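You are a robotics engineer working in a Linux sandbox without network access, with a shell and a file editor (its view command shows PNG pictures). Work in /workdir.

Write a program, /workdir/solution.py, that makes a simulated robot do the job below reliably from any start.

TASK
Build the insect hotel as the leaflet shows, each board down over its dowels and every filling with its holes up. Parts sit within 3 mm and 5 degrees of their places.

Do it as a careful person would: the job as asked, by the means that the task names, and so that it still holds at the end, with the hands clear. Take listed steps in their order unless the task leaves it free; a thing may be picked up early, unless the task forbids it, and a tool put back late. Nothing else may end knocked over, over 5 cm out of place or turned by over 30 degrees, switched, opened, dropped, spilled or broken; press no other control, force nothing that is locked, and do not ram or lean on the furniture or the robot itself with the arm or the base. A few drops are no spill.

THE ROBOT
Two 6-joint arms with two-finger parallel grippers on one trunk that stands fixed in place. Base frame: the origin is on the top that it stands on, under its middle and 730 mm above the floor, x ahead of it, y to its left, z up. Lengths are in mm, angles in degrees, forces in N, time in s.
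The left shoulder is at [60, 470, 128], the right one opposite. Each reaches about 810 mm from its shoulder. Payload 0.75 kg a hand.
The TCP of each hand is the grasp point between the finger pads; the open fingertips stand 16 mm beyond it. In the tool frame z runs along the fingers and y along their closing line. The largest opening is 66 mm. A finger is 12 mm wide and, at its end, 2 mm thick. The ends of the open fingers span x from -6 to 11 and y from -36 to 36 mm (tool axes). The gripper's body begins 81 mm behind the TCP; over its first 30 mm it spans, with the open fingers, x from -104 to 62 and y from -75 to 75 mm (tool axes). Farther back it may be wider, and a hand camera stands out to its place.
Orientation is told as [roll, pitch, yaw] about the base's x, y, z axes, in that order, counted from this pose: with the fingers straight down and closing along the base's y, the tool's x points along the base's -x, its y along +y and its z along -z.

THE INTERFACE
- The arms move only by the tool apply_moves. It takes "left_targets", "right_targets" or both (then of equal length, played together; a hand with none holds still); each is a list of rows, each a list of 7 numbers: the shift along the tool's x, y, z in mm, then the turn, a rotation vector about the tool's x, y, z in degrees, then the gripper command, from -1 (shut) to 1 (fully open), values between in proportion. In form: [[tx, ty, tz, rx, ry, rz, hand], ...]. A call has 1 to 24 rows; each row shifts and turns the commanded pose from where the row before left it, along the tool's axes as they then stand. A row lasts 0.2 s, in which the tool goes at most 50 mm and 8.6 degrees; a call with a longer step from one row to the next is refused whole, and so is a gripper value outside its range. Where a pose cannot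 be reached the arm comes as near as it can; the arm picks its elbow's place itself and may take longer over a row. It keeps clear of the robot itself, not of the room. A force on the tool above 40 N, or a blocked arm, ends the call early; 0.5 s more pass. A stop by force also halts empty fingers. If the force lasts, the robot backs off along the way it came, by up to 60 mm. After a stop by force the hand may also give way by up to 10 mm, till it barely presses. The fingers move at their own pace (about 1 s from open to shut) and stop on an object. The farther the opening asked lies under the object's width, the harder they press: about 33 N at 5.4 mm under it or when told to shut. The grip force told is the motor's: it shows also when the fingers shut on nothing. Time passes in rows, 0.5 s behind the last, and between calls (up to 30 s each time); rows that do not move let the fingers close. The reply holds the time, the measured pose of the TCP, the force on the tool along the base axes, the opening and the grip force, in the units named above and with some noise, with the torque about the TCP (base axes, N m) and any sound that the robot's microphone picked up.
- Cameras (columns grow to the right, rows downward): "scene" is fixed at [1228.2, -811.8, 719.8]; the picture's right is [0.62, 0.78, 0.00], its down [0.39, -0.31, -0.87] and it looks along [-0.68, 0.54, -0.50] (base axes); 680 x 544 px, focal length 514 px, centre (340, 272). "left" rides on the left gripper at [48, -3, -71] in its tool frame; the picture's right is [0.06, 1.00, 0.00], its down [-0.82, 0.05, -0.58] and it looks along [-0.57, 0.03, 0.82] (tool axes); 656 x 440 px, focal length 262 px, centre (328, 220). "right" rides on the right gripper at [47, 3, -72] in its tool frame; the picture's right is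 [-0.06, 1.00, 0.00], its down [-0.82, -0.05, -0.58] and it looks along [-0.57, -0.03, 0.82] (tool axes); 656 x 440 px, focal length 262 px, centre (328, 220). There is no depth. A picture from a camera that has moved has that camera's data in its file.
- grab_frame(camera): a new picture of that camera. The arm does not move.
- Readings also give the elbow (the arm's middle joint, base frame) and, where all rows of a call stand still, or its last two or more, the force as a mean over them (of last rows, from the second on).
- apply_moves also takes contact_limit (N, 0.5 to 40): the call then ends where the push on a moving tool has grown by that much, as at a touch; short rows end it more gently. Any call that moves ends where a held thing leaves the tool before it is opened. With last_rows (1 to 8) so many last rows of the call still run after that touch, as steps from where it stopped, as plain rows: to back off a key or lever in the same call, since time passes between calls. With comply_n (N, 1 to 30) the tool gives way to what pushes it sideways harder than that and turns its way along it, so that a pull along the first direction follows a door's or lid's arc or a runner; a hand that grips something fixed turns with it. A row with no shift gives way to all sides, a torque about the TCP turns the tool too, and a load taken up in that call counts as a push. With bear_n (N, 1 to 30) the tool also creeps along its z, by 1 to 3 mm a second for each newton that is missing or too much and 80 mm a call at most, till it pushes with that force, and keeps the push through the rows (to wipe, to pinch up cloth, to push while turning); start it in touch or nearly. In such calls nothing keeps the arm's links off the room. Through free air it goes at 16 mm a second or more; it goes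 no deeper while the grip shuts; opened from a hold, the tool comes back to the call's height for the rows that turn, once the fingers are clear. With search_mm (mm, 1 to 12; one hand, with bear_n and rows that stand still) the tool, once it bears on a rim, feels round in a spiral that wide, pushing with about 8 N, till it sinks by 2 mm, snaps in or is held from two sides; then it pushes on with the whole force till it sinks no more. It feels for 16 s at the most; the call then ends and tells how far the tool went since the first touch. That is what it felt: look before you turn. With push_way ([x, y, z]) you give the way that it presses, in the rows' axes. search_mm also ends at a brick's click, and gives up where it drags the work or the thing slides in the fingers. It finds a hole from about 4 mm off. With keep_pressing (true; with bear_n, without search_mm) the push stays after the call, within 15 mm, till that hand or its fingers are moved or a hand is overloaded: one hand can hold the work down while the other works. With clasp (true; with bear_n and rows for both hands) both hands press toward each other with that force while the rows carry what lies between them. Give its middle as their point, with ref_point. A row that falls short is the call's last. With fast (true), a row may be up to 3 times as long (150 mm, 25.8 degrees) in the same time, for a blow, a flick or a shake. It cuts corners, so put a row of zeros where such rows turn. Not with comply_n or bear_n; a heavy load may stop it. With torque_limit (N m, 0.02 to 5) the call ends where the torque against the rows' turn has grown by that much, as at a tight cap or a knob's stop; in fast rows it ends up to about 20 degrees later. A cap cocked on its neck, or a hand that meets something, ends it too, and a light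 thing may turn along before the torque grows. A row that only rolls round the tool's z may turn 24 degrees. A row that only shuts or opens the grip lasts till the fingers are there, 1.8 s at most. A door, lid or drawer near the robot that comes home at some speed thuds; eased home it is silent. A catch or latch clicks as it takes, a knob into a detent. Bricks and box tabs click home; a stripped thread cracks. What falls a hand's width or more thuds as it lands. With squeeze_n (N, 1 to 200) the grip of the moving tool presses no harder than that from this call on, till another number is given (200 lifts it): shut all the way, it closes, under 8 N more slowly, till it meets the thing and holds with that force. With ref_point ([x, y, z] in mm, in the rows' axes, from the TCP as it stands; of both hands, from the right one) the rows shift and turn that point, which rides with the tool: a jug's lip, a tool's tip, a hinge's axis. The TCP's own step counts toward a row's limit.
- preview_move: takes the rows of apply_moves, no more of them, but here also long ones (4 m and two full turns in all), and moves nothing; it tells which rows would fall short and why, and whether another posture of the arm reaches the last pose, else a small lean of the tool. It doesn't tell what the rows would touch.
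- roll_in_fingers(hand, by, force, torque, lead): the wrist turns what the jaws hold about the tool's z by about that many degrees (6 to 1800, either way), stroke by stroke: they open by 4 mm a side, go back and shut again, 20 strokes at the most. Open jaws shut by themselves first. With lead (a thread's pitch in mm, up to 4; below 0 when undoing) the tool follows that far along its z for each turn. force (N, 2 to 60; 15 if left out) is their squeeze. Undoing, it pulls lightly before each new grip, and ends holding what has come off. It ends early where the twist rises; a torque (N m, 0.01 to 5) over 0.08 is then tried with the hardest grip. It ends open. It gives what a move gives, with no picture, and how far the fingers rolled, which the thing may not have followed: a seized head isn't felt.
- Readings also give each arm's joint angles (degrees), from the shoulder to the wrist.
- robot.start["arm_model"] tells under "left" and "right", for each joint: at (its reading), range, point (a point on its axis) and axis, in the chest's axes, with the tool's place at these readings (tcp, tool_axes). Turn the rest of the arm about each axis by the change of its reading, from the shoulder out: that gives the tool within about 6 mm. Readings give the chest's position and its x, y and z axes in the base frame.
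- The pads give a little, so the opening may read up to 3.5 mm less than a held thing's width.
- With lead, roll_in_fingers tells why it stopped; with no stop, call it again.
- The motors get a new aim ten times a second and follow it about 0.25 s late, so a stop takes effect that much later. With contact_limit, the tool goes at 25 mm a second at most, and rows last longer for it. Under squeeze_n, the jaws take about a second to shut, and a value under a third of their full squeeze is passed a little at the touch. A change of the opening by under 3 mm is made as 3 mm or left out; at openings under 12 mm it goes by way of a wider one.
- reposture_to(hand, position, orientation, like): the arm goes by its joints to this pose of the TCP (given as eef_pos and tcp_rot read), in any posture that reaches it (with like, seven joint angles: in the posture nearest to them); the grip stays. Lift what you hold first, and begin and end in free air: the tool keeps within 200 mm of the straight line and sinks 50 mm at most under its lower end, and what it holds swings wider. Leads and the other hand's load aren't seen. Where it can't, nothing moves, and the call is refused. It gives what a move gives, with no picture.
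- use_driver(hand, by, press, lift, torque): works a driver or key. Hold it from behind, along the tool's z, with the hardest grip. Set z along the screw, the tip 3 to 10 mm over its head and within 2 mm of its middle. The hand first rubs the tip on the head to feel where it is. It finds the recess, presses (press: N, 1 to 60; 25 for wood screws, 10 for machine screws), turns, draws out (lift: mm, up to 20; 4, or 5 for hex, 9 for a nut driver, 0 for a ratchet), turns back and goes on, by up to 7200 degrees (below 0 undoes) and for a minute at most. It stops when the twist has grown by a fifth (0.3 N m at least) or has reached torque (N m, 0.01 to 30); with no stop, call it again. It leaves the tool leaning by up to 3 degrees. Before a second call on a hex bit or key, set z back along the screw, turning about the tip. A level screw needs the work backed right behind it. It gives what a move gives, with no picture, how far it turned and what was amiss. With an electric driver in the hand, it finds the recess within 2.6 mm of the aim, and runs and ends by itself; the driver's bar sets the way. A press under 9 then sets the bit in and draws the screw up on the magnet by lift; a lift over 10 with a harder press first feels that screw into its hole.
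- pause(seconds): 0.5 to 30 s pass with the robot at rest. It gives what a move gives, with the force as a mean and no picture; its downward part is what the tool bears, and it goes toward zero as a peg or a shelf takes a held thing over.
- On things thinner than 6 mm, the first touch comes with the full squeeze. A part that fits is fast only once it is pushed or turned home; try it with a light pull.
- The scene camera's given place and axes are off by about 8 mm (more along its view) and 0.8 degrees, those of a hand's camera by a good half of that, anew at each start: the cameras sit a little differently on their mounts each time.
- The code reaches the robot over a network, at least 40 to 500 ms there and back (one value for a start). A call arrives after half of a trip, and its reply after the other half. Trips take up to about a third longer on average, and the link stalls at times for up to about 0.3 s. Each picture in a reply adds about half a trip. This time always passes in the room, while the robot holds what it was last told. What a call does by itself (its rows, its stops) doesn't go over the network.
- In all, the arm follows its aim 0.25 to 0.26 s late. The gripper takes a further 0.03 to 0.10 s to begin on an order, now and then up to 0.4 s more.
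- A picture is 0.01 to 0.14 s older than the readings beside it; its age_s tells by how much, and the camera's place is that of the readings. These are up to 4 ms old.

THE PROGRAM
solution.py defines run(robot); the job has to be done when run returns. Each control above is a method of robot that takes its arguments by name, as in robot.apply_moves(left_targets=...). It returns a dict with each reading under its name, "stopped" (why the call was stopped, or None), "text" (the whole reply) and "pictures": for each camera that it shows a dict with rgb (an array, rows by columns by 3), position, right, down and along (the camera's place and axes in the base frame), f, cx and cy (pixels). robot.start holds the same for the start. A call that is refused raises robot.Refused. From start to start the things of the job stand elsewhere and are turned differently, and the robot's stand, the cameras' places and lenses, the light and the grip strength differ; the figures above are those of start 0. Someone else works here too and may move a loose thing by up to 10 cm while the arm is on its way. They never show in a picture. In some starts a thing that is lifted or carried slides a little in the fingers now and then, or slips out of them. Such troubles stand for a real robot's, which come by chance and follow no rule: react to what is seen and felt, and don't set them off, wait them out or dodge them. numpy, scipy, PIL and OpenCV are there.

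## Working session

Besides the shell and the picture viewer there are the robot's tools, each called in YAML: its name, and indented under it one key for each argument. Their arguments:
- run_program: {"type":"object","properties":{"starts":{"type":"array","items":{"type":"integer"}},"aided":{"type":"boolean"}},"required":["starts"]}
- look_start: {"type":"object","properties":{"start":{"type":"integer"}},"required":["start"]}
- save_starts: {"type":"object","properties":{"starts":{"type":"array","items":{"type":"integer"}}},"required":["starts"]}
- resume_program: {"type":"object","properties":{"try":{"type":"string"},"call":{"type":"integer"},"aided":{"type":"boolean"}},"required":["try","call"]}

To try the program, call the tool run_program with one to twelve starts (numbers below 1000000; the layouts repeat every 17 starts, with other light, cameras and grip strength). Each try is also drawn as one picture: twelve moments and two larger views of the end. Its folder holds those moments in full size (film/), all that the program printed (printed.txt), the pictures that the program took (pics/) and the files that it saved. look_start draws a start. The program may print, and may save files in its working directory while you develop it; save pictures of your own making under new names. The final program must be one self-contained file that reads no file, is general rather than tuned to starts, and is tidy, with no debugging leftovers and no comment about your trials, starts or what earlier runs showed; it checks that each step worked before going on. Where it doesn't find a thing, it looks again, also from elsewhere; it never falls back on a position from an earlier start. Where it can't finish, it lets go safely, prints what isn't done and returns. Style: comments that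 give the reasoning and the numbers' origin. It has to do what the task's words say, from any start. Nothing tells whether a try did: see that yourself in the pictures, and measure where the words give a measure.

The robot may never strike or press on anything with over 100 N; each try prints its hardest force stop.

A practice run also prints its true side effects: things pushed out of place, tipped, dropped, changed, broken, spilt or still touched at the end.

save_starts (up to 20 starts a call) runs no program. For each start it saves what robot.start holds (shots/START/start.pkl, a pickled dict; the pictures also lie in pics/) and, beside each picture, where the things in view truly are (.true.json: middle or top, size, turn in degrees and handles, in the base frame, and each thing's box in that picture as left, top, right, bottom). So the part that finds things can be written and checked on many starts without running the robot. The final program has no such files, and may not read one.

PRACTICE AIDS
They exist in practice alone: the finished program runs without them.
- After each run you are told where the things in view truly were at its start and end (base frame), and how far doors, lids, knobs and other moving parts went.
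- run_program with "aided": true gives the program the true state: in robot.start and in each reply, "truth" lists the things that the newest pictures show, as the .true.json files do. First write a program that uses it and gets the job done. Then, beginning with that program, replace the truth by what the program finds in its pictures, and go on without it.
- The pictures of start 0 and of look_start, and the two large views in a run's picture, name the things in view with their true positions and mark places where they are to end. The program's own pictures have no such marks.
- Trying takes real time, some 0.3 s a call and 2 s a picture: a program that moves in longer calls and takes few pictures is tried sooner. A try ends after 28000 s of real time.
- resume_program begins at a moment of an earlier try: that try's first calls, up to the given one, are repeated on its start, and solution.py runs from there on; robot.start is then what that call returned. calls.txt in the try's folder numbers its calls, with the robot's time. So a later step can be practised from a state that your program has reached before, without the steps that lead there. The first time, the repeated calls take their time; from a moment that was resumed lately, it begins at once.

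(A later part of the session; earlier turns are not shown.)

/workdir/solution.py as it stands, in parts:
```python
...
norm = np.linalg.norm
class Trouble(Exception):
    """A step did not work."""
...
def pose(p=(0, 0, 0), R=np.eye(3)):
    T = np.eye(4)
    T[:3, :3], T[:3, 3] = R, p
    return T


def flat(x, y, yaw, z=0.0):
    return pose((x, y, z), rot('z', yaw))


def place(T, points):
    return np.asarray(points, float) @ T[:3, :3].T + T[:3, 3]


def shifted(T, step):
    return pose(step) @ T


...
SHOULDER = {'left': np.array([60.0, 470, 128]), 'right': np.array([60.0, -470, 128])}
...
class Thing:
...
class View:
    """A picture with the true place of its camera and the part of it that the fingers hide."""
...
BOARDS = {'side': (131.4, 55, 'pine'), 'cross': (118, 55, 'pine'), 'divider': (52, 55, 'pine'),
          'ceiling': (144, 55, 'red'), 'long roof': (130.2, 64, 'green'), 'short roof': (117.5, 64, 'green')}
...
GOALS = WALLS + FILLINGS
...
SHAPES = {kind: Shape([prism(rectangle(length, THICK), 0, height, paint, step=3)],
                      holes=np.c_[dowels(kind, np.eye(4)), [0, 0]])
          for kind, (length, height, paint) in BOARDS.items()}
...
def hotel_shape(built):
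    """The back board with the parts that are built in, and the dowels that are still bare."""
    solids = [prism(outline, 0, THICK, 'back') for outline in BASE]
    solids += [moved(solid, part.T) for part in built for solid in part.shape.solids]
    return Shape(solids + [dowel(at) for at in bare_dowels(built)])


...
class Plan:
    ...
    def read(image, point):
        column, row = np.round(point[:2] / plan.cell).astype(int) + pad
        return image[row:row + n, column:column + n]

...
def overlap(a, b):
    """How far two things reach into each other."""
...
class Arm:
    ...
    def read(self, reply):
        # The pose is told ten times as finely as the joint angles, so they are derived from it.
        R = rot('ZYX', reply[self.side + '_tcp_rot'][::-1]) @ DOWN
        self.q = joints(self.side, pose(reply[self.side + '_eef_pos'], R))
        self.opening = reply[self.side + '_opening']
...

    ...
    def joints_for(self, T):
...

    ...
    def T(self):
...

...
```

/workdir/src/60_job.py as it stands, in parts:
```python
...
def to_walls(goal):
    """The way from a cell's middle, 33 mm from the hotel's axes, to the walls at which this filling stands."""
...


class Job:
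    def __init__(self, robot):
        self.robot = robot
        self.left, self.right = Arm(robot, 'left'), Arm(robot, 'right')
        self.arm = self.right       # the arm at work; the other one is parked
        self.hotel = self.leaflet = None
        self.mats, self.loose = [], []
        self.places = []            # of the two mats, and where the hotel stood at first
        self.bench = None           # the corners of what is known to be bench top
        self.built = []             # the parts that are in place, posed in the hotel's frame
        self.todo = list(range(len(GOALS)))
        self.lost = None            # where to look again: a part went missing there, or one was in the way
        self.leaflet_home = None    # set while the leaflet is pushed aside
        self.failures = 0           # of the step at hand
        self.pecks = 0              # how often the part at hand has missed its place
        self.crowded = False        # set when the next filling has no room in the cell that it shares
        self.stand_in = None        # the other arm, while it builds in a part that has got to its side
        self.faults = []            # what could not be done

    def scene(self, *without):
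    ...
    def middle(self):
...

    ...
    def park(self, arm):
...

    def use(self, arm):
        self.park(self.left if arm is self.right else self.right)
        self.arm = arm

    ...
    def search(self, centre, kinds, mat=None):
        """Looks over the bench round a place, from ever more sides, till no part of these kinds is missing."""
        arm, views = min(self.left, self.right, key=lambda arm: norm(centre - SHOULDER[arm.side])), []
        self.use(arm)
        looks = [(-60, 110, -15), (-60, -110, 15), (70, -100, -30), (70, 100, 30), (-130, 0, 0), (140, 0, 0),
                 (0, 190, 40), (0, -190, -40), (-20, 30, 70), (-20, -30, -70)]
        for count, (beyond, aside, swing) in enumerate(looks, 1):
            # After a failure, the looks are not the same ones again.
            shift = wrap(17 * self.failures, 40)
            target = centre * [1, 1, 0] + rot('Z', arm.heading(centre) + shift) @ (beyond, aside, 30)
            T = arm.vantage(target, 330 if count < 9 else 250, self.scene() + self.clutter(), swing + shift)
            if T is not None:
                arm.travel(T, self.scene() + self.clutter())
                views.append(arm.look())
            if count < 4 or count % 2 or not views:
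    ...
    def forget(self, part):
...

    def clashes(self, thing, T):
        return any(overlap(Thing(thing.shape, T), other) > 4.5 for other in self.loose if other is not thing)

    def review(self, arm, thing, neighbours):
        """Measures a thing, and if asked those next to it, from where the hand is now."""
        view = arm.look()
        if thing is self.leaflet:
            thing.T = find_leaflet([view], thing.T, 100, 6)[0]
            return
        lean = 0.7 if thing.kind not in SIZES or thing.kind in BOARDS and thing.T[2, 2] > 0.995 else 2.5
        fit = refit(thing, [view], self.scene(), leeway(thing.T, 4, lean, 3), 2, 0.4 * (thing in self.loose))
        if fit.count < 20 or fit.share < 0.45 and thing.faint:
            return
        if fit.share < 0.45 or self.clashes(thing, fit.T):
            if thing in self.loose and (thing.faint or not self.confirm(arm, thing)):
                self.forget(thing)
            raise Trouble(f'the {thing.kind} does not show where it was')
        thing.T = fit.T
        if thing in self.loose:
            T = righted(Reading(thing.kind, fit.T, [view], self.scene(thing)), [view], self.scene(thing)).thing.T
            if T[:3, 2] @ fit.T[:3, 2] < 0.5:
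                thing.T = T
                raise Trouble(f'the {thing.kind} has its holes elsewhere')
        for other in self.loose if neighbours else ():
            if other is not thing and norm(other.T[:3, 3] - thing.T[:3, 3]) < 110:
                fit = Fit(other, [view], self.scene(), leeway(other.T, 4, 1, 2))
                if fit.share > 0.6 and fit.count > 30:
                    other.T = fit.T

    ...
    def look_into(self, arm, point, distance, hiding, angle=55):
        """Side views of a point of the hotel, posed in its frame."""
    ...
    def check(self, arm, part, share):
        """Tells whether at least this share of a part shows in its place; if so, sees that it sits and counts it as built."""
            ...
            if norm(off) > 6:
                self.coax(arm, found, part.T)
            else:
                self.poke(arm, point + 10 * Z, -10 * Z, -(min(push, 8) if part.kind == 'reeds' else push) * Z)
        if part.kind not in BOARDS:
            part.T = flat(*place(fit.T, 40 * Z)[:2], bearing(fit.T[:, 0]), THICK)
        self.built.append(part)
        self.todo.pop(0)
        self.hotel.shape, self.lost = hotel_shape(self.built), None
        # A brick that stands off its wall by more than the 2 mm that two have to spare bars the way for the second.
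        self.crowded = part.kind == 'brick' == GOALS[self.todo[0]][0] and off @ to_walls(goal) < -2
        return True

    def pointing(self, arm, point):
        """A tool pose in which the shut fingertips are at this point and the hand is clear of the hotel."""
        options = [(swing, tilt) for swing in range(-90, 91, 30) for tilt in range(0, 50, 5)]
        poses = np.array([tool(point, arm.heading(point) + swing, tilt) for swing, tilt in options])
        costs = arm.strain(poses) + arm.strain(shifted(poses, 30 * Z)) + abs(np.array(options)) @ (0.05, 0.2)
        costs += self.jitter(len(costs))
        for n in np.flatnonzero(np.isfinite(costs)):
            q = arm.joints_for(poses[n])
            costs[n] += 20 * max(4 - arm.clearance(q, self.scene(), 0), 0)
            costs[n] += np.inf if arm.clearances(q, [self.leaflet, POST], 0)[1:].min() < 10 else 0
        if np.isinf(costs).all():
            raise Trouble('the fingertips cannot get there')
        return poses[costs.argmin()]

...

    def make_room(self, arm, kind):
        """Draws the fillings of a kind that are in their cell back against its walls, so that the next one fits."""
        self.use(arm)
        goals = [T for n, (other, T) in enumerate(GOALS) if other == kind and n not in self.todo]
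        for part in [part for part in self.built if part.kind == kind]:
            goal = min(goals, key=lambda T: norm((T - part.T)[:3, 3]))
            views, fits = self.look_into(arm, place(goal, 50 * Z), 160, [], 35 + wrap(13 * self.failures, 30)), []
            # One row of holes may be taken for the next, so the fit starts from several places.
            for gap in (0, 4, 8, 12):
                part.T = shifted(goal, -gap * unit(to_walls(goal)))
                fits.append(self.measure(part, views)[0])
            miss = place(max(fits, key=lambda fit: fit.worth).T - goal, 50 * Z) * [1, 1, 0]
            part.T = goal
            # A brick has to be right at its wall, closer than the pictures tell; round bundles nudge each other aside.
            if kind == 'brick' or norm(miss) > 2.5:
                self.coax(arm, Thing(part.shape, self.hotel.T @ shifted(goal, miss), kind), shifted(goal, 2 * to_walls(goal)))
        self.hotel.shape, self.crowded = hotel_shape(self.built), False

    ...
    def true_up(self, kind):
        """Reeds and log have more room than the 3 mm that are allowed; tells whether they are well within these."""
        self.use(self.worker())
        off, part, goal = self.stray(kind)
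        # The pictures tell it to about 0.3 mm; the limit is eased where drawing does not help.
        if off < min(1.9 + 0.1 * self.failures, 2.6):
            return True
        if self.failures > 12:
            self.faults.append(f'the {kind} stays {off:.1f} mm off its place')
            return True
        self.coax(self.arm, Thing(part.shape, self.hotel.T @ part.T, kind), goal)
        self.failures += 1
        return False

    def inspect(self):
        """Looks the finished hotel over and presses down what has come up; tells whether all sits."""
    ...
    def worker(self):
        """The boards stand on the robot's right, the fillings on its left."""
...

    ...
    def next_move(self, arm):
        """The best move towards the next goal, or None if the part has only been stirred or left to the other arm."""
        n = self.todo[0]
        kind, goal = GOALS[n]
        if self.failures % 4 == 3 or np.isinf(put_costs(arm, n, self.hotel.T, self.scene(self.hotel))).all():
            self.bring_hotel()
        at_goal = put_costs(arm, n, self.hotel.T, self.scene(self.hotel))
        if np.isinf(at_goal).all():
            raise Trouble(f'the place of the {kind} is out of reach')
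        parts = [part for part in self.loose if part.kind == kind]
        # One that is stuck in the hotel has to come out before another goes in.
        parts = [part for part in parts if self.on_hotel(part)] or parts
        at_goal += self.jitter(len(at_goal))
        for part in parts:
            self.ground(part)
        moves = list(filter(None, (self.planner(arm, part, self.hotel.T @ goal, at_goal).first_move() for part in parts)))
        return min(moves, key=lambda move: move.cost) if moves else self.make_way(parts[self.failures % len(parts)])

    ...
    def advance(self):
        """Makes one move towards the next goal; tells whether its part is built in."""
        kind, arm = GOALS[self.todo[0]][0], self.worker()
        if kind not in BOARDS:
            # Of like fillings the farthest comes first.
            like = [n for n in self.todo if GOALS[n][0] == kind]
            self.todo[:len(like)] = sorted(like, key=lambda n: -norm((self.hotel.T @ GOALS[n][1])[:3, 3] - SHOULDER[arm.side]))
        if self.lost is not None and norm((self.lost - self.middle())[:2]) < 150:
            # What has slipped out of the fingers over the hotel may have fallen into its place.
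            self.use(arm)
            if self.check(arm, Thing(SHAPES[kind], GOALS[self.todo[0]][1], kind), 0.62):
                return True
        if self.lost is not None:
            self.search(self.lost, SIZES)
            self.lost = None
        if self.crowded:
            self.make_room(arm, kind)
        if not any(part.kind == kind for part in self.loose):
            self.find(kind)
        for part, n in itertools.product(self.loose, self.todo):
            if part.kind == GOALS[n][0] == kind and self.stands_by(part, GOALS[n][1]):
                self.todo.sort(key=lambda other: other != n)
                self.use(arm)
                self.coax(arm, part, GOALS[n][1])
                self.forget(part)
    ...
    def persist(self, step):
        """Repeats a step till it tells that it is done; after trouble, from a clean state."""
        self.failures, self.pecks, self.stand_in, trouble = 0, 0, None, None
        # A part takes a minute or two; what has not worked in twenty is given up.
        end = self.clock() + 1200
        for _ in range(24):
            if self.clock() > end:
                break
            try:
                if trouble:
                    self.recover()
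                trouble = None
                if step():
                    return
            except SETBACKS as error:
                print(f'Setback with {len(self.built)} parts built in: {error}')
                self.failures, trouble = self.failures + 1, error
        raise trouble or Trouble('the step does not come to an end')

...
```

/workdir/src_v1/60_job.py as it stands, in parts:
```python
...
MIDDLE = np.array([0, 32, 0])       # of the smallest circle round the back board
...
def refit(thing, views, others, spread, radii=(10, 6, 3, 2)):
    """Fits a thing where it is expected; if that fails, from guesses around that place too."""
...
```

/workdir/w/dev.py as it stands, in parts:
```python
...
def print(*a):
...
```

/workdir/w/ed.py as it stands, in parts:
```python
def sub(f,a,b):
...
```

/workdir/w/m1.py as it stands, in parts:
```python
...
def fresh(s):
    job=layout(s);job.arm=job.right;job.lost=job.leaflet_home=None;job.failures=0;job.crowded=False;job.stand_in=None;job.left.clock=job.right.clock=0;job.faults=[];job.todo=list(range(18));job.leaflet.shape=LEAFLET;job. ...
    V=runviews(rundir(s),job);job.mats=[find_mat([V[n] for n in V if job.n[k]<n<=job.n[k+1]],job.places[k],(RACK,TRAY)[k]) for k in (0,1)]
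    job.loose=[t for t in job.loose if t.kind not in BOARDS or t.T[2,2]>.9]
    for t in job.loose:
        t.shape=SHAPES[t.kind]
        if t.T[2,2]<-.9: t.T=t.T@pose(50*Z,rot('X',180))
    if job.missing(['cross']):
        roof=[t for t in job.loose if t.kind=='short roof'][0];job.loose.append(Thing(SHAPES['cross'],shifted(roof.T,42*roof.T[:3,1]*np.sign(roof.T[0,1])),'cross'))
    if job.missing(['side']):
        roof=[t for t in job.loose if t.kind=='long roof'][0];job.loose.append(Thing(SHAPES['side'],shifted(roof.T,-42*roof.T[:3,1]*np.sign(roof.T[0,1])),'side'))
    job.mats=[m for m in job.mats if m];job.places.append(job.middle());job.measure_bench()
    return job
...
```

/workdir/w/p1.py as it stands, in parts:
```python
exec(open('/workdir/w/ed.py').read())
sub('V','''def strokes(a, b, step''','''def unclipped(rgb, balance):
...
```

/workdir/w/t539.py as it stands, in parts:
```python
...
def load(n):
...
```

View /workdir/w/t.png

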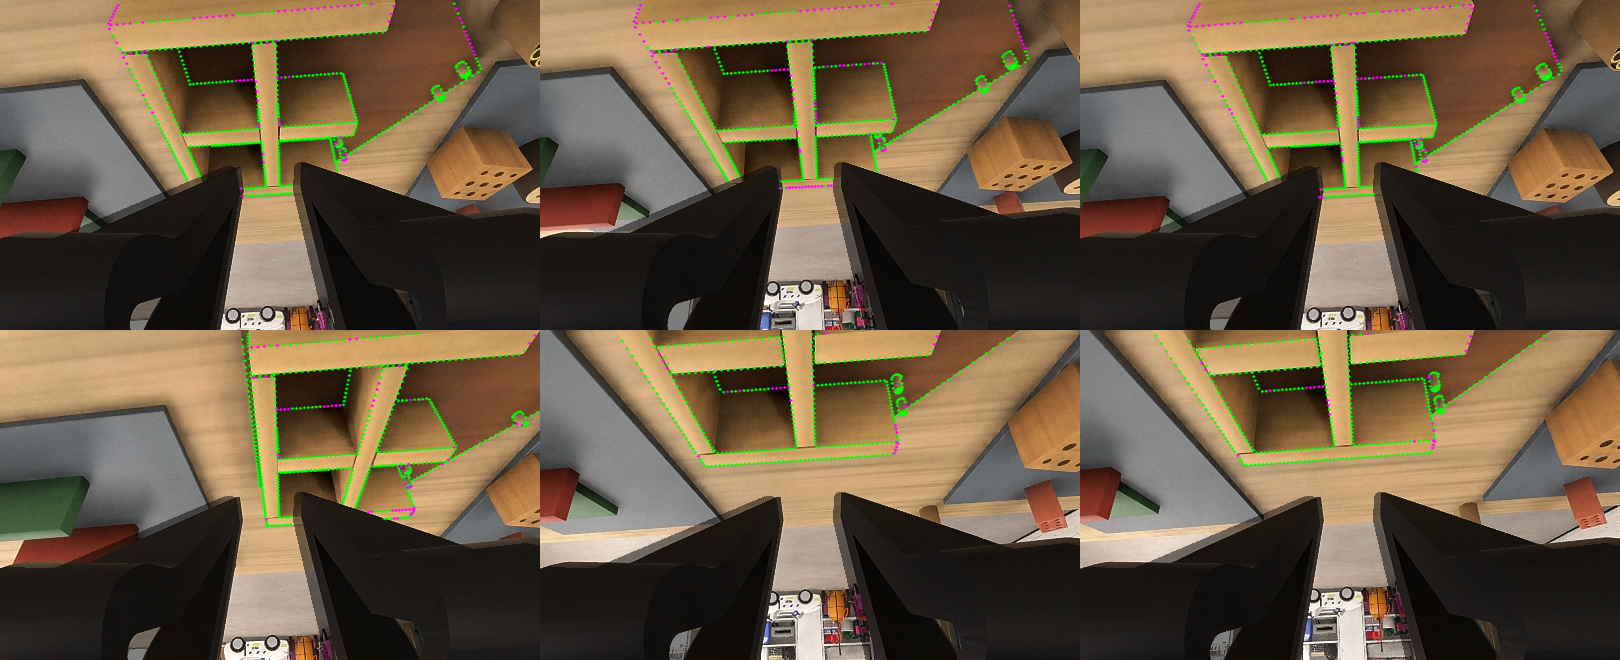

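View /workdir/w/t2.png

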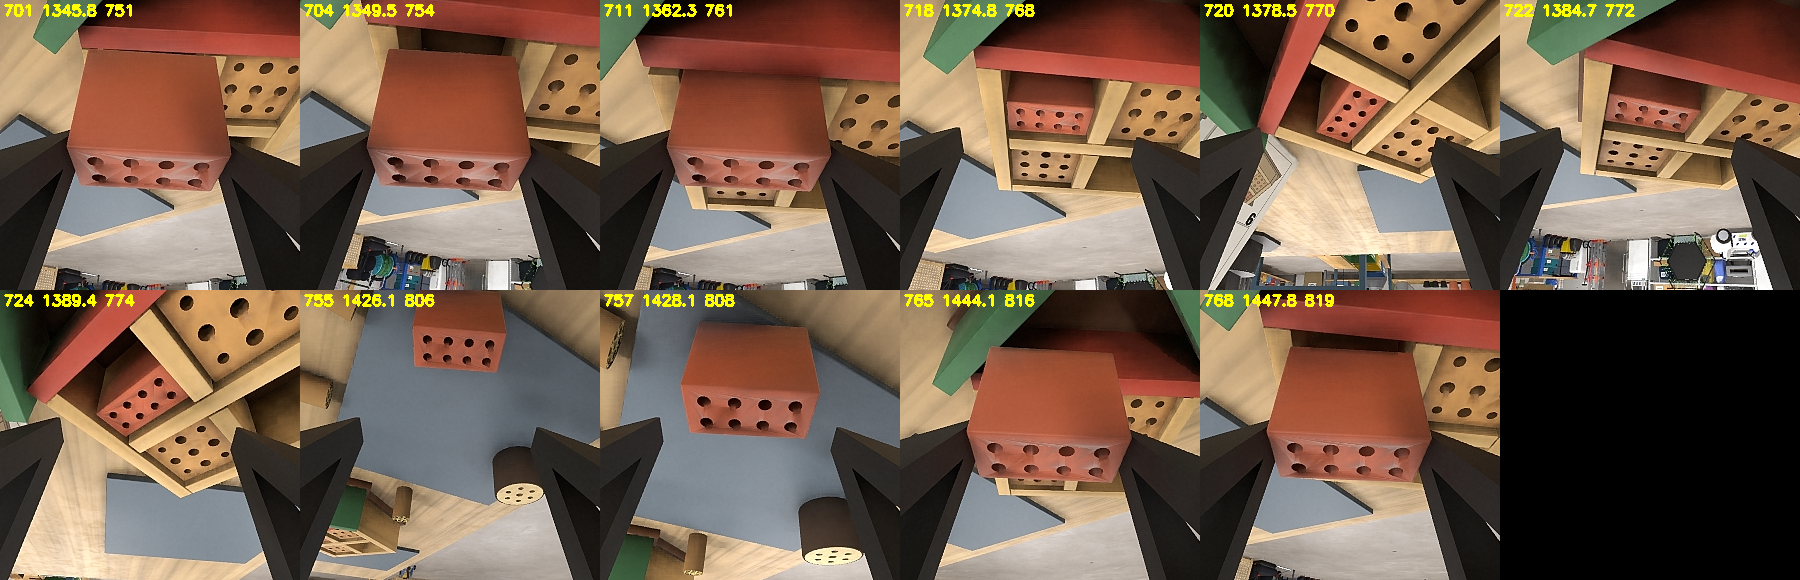

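```bash
cd /workdir && export OMP_NUM_THREADS=1 OPENBLAS_NUM_THREADS=1 && grep -n "^SETBACKS" -B2 -A2 src/*.py; sed -n '/def missing/,/def explore/p' src/60_job.py; grep -n "^def overlap" -A12 src/*.py; cat > /tmp/e.py <<'E'
exec(open('/workdir/w/ed.py').read())
sub('J',"""        self.faults = []            # what could not be done
""","""        self.relief = None          # the other arm, when the fingertips of one do not get to a part in the hotel
        self.faults = []            # what could not be done
""")
sub('J',"""    def use(self, arm):
        self.park(self.left if arm is self.right else self.right)
""","""    def other(self, arm):
        return self.left if arm is self.right else self.right

    def use(self, arm):
        self.park(self.other(arm))
""")
sub('J',"""        return any(overlap(Thing(thing.shape, T), other) > 4.5 for other in self.loose if other is not thing)
""",'''        """The loose parts that cannot be where they are thought to be if a thing has this pose."""
        return [other for other in self.loose if other is not thing and overlap(Thing(thing.shape, T), other) > 4.5]
''')
sub('J',"""        if fit.share < 0.45 or self.clashes(thing, fit.T):
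""","""        if thing is self.hotel and fit.share >= 0.45:
            # The hotel is not to be mistaken, whereas a small part is.
            for other in self.clashes(thing, fit.T):
                self.forget(other)
        if fit.share < 0.45 or self.clashes(thing, fit.T):
""")
sub('J',"""        self.hotel.shape, self.lost = hotel_shape(self.built), None
""","""        self.hotel.shape, self.lost = hotel_shape(self.built), None
        # Once all parts of a kind are in, what was taken for one more is none.
        self.loose = [other for other in self.loose if any(GOALS[n][0] == other.kind for n in self.todo)]
""")
sub('J',"""        for n in np.flatnonzero(np.isfinite(costs)):
            q = arm.joints_for(poses[n])
""","""        margin = max(10 - 2 * self.failures, 3)
        for n in np.flatnonzero(np.isfinite(costs)):
            q = arm.joints_for(poses[n])
""")
sub('J',"""[1:].min() < 10 else 0
        if np.isinf(costs).all():
""","""[1:].min() < margin else 0
        if np.isinf(costs).all():
            self.relief = self.other(arm)
""")
sub('J',"""    def make_room(self, arm, kind):
""","""    def make_room(self, kind):
""")
sub('J',"""        self.use(arm)
        goals = [T for n,""","""        arm = self.use_fitter()
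        goals = [T for n,""")
sub('J',"""        self.use(self.worker())
        off, part, goal""","""        self.use_fitter()
        off, part, goal""")
sub('J',"""        self.use(self.worker())
        views = self.look_into(self.arm, MIDDLE""","""        self.use_fitter()
        views = self.look_into(self.arm, MIDDLE""")
sub('J',"""    def pointing(self, arm, point):
""",'''    def use_fitter(self):
        """Turns to the arm that looks over what is in the hotel and sets it right."""
        self.use(self.relief or self.worker())
        return self.arm

    def pointing(self, arm, point):
''')
sub('J',"[:3, 3] - SHOULDER[arm.side]))\n        if self.lost","[:3, 3] - SHOULDER['left']))\n        if self.lost")
sub('J',"""            self.use(arm)
            if self.check(arm, Thing(SHAPES[kind], GOALS[self.todo[0]][1], kind), 0.62):
""","""            if self.check(self.use_fitter(), Thing(SHAPES[kind], GOALS[self.todo[0]][1], kind), 0.62):
""")
sub('J',"self.make_room(arm, kind)","self.make_room(kind)")
sub('J',"""                self.use(arm)
                self.coax(arm, part, GOALS[n][1])
                self.forget(part)
                return self.check(arm, Thing""","""                self.coax(self.use_fitter(), part, GOALS[n][1])
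                self.forget(part)
                return self.check(self.arm, Thing""")
sub('J',"""        # One that is stuck in the hotel has""","""        if not parts:
            raise Trouble(f'the {kind} is not where it was thought to be')
        # One that is stuck in the hotel has""")
sub('J',"""        self.failures, self.pecks, self.stand_in, trouble = 0, 0, None, None
""","""        self.failures = self.pecks = 0
        self.stand_in = self.relief = trouble = None
""")
E
python3 /tmp/e.py && cat src/*.py > solution.py && python3 -m py_compile solution.py && awk 'length>130' solution.py
sed -i "s/job.stand_in=None;/job.stand_in=job.relief=None;/" w/m1.py w/mock541.py
cat > w/t558b.py <<'E'
exec(open('/workdir/w/m1.py').read().split("class Stop")[0])
import types
job=fresh(14);job.built=[Thing(SHAPES[k],T,k) for k,T in GOALS[:11]];job.hotel.shape=hotel_shape(job.built);job.todo=list(range(11,18))
job.loose=[t for t in job.loose if t.kind not in BOARDS];job.hotel.T=flat(435,24,125)@pose((0,-44.8,0));job.leaflet.T=shifted(job.leaflet.T,22*X)
job.park=lambda a:None;job.recover=lambda:None;state=dict(off=7)
job.look_into=lambda arm,*a:print('look',arm.side) or []
def measure(part,views):
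    g=min((T for k,T in GOALS if k==part.kind),key=lambda T:norm((T-part.T)[:3,3]))
    return types.SimpleNamespace(T=shifted(g,-state['off']*to_walls(g)),share=.8,count=100,worth=1),0,None
job.measure=measure
def coax(arm,part,goal): T=job.pointing(arm,place(part.T,52*Z+8*Y));print('coax',arm.side,T[:3,3]);state['off']-=4
job.coax=coax;job.lost=job.middle();job.persist(job.advance);print(len(job.built),job.crowded,[t.kind for t in job.loose])
job.take=lambda arm,p,*a:print('take',arm.side,p.kind);job.insert=lambda arm,g:print('insert',arm.side,g[:3,3]);job.bring_hotel=lambda:print('bring');job.set_down=lambda *a:1/0
job.persist(job.advance);print(job.inspect(),job.crowded)
# review with a stale entry inside the hotel
d='/workdir/runs/052_start539/pics/568_right';j=json.load(open(d+'.json'));pic=dict(rgb=np.array(Image.open(d+'.png').convert('RGB')),f=j['f'],cx=328,cy=220)
v=View(pic,pose(j['position'],np.array([j['right'],j['down'],j['along']]).T));job.built=job.built[:6];job.hotel.shape=hotel_shape(job.built);job.mats=[];job.leaflet=None
job.hotel.T=flat(437,6,-1,0)@pose((0,-44.8,0));job.hotel.faint=False
for k in range(3): job.hotel.T=refit(job.hotel,[v],[],(6,6,6,3,3,3)).T
job.loose=[Thing(SHAPES['divider'],job.hotel.T@GOALS[4][1],'divider')];job.right.look=lambda:v
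job.review(job.right,job.hotel,True);print('review ok',job.loose,job.lost)
E
(timeout 60 python3 w/mock541.py 14 2>&1 | tail -1) & timeout 60 python3 w/t558b.py 2>&1 | tail -40; wait
```

```text
src/10_geom.py-32-
src/10_geom.py-33-# The latter two arise where a fit or a plan has nothing to go by.
src/10_geom.py:34:SETBACKS = (Trouble, ValueError, IndexError)
src/10_geom.py-35-
src/10_geom.py-36-
    def missing(self, kinds):
        counts = Counter(GOALS[n][0] for n in self.todo if GOALS[n][0] in kinds)
        return counts - Counter(part.kind for part in self.loose)

    def search(self, centre, kinds, mat=None):
        """Looks over the bench round a place, from ever more sides, till no part of these kinds is missing."""
        arm, views = min(self.left, self.right, key=lambda arm: norm(centre - SHOULDER[arm.side])), []
        self.use(arm)
        looks = [(-60, 110, -15), (-60, -110, 15), (70, -100, -30), (70, 100, 30), (-130, 0, 0), (140, 0, 0),
                 (0, 190, 40), (0, -190, -40), (-20, 30, 70), (-20, -30, -70)]
        for count, (beyond, aside, swing) in enumerate(looks, 1):
            # After a failure, the looks are not the same ones again.
            shift = wrap(17 * self.failures, 40)
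            target = centre * [1, 1, 0] + rot('Z', arm.heading(centre) + shift) @ (beyond, aside, 30)
            T = arm.vantage(target, 330 if count < 9 else 250, self.scene() + self.clutter(), swing + shift)
            if T is not None:
                arm.travel(T, self.scene() + self.clutter())
                views.append(arm.look())
            if count < 4 or count % 2 or not views:
                continue
            if mat is not None and (found := find_mat(views, centre, mat)):
                self.mats.append(found)
                mat, centre = None, found.T[:3, 3]
            for thing in self.mats:
                # The mats lie loose and may have been pushed.
                fit = refit(thing, views, self.scene(), (6, 6, 0.1, 0.01, 0.01, 2))
                if fit.share > 0.4 and fit.count > 100:
                    thing.T = fit.T
            # More pictures may tell better, so all parts there are read anew.
            near = [part for part in self.loose if part.kind in kinds and norm(part.T[:3, 3] - centre) < 260]
            self.loose = [part for part in self.loose if part not in near]
            stances = [stance for stance in STANCES if stance.upright or stance.kind not in BOARDS or count > 6]
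            for part in survey(views, self.missing(kinds), self.scene(), centre, 270, stances) + near:
                if self.missing(kinds)[part.kind] and all(overlap(part, other) < 4 for other in self.loose):
                    reading = Reading(part.kind, part.T, views, self.scene())
                    if reading.count < 25 or reading.share > 0.5:
                        self.loose.append(part)
            for kind in self.missing(kinds) if count > 4 and mat is None else ():
                self.loose += filter(None, [rummage(views, kind, self.scene(), centre)])
            if not self.missing(kinds):
                break
        for part in self.loose:
            # Reeds look alike at both ends. A bundle that has toppled off the mat lies with its top outward.
            if part.kind == 'reeds' and part.T[2, 2] < 0.5 and part.T[:3, 2] @ (part.T[:3, 3] - self.places[1]) < 0:
                part.T = part.T @ flips('reeds')[0]

    def explore(self):
src/40_find.py:204:def overlap(a, b):
src/40_find.py-205-    """How far two things reach into each other."""
src/40_find.py-206-    def core(thing):
src/40_find.py-207-        solid = thing.shape.solids[0]
src/40_find.py-208-        return place(thing.T, np.concatenate([solid.centre + k * (solid.edges[::3, 0] - solid.centre) for k in (0.5, 1)]))
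src/40_find.py-209-    if norm(a.T[:2, 3] - b.T[:2, 3]) > a.shape.extent + b.shape.extent:
src/40_find.py-210-        return -100.0
src/40_find.py-211-    return max(depth_in([a], core(b)).max(), depth_in([b], core(a)).max())
src/40_find.py-212-
src/40_find.py-213-
src/40_find.py-214-def leeway(T, shift, lean, yaw):
src/40_find.py-215-    """How far a thing at rest may be off, told in its own axes, whichever way up it is."""
src/40_find.py-216-    return np.r_[abs(T[:3, :3].T)**2 @ (shift, shift, 0.75 * shift), abs(T[:3, :3].T)**2 @ (lean, lean, yaw)]
/workdir/src/55_plan.py:196: RuntimeWarning: overflow encountered in multiply
  return self.plan.cell * cv2.distanceTransform(mask, cv2.DIST_L2, 5) - self.plan.cell / 2
look left
look left
coax left [458.84   6.97  80.16]
look left
12 True ['log', 'brick', 'reeds', 'reeds', 'reeds', 'brick', 'reeds']
look left
coax left [462.09   9.24  80.16]
take left brick
insert left [-33.   46.5  12. ]
look left
True False
review ok [] [437.53 -66.57   9.27]
14 16 L:bl40 <Hl 10/10 t40 w12> R:bl25 <Hl 15/15 t20 w12> L:br19 L:br28
```

```bash
cd /workdir && export OMP_NUM_THREADS=1 OPENBLAS_NUM_THREADS=1 && sed -i 's/shifted(job.leaflet.T,22\*X)/shifted(job.leaflet.T,20*X+45*Y)/; s/place(part.T,52\*Z+8\*Y)/place(part.T,8*Y)*[1,1,0]+64*Z/' w/t558b.py
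(timeout 80 python3 w/m1.py 0 2 11 2>&1 | grep -v "Warn\|return self" | tail -4) & timeout 80 python3 w/t558b.py 2>&1 | grep -v "Warn\|return self" | head -24; wait; cp solution.py clean_053.py; rm -rf src_053; cp -r src src_053; diff clean_052.py solution.py
```

```text
look left
look left
coax left [457.93   8.02  79.63]
look left
12 True ['log', 'brick', 'reeds', 'reeds', 'reeds', 'brick', 'reeds']
look left
coax left [461.18  10.29  79.63]
take left brick
insert left [-33.   46.5  12. ]
look left
True False
review ok [] [437.53 -66.57   9.27]
0 23 <Hl 7/7 t20 w32> si40 <Hl 15/15 t40 w12> si20 cr21 cr11/10 di20 di31 ce20 <Hr 10/10 t0 w12> lo21 sh6 <Hr 12/12 t35 w12> bl19 bl20 br25 br20~ br45 re21 re20 re20 re15 lo34
2 14 si21 <Hl 11/11 t0 w12> si5 cr20 cr5 di21 di20 ce10 lo20 sh5 <Ll 31/31 t41 w3> bl21 bl43/-10~ bl20 br21 br41 re20 re30 re35 re44/5 lo20 <Ll 31/31 t41 w3>
11 16 <Hr 7/7 t10 w32> si10 si46 cr20 cr4 di21 di20 ce11 lo6 sh10 <Ll 17/17 t41 w3> <Hr 8/8 t10 w12> bl41 bl31 br22 br35/21 re30 re26 re20 re50/-5~ re20 lo20 <Ll 17/17 t41 w3>
1728a1729
>         self.relief = None          # the other arm, when the fingertips of one do not get to a part in the hotel
1751a1753,1755
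>     def other(self, arm):
>         return self.left if arm is self.right else self.right
> 
1753c1757
<         self.park(self.left if arm is self.right else self.right)
---
>         self.park(self.other(arm))
1926c1930,1931
<         return any(overlap(Thing(thing.shape, T), other) > 4.5 for other in self.loose if other is not thing)
---
>         """The loose parts that cannot be where they are thought to be if a thing has this pose."""
>         return [other for other in self.loose if other is not thing and overlap(Thing(thing.shape, T), other) > 4.5]
1937a1943,1946
>         if thing is self.hotel and fit.share >= 0.45:
>             # The hotel is not to be mistaken, whereas a small part is.
>             for other in self.clashes(thing, fit.T):
>                 self.forget(other)
2277a2287,2288
>         # Once all parts of a kind are in, what was taken for one more is none.
>         self.loose = [other for other in self.loose if any(GOALS[n][0] == other.kind for n in self.todo)]
2281a2293,2297
>     def use_fitter(self):
>         """Turns to the arm that looks over what is in the hotel and sets it right."""
>         self.use(self.relief or self.worker())
>         return self.arm
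> 
2287a2304
>         margin = max(10 - 2 * self.failures, 3)
2291c2308
<             costs[n] += np.inf if arm.clearances(q, [self.leaflet, POST], 0)[1:].min() < 10 else 0
---
>             costs[n] += np.inf if arm.clearances(q, [self.leaflet, POST], 0)[1:].min() < margin else 0
2292a2310
>             self.relief = self.other(arm)
2334c2352
<     def make_room(self, arm, kind):
---
>     def make_room(self, kind):
2336c2354
<         self.use(arm)
---
>         arm = self.use_fitter()
2366c2384
<         self.use(self.worker())
---
>         self.use_fitter()
2380c2398
<         self.use(self.worker())
---
>         self.use_fitter()
2568a2587,2588
>         if not parts:
>             raise Trouble(f'the {kind} is not where it was thought to be')
2639c2659
<             self.todo[:len(like)] = sorted(like, key=lambda n: -norm((self.hotel.T @ GOALS[n][1])[:3, 3] - SHOULDER[arm.side]))
---
>             self.todo[:len(like)] = sorted(like, key=lambda n: -norm((self.hotel.T @ GOALS[n][1])[:3, 3] - SHOULDER['left']))
2642,2643c2662
<             self.use(arm)
<             if self.check(arm, Thing(SHAPES[kind], GOALS[self.todo[0]][1], kind), 0.62):
---
>             if self.check(self.use_fitter(), Thing(SHAPES[kind], GOALS[self.todo[0]][1], kind), 0.62):
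2649c2668
<             self.make_room(arm, kind)
---
>             self.make_room(kind)
2655,2656c2674
<                 self.use(arm)
<                 self.coax(arm, part, GOALS[n][1])
---
>                 self.coax(self.use_fitter(), part, GOALS[n][1])
2658c2676
<                 return self.check(arm, Thing(SHAPES[kind], GOALS[n][1], kind), 0.62)
---
>                 return self.check(self.arm, Thing(SHAPES[kind], GOALS[n][1], kind), 0.62)
2704c2722,2723
<         self.failures, self.pecks, self.stand_in, trouble = 0, 0, None, None
---
>         self.failures = self.pecks = 0
>         self.stand_in = self.relief = trouble = None
```

```bash
cd /workdir && export OMP_NUM_THREADS=1 OPENBLAS_NUM_THREADS=1 && sed -i 's/shifted(job.leaflet.T,20\*X+45\*Y)/shifted(job.leaflet.T,float(sys.argv[1])*Z)/' w/t558b.py
(timeout 60 python3 w/t558b.py 14 2>&1 | grep -v "Warn\|return self" | head -20 > /tmp/a.txt) & timeout 60 python3 w/t558b.py 35 2>&1 | grep -v "Warn\|return self" | head -20; wait; echo ---; cat /tmp/a.txt; cmp solution.py clean_053.py
```

```text
look left
look left
Setback with 11 parts built in: the fingertips cannot get there
look right
look right
coax right [458.86  -1.24  80.16]
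look right
12 True ['log', 'brick', 'reeds', 'reeds', 'reeds', 'brick', 'reeds']
look left
Setback with 12 parts built in: the fingertips cannot get there
look right
coax right [464.01   3.26  80.86]
bring
Setback with 12 parts built in: the place of the brick is out of reach
bring
Setback with 12 parts built in: the place of the brick is out of reach
bring
Setback with 12 parts built in: the place of the brick is out of reach
bring
Setback with 12 parts built in: the place of the brick is out of reach
---
look left
look left
coax left [456.23  10.    78.21]
look left
12 True ['log', 'brick', 'reeds', 'reeds', 'reeds', 'brick', 'reeds']
look left
coax left [463.83  14.4   78.21]
take left brick
insert left [-33.   46.5  12. ]
look left
True False
review ok [] [437.53 -66.57   9.27]
```

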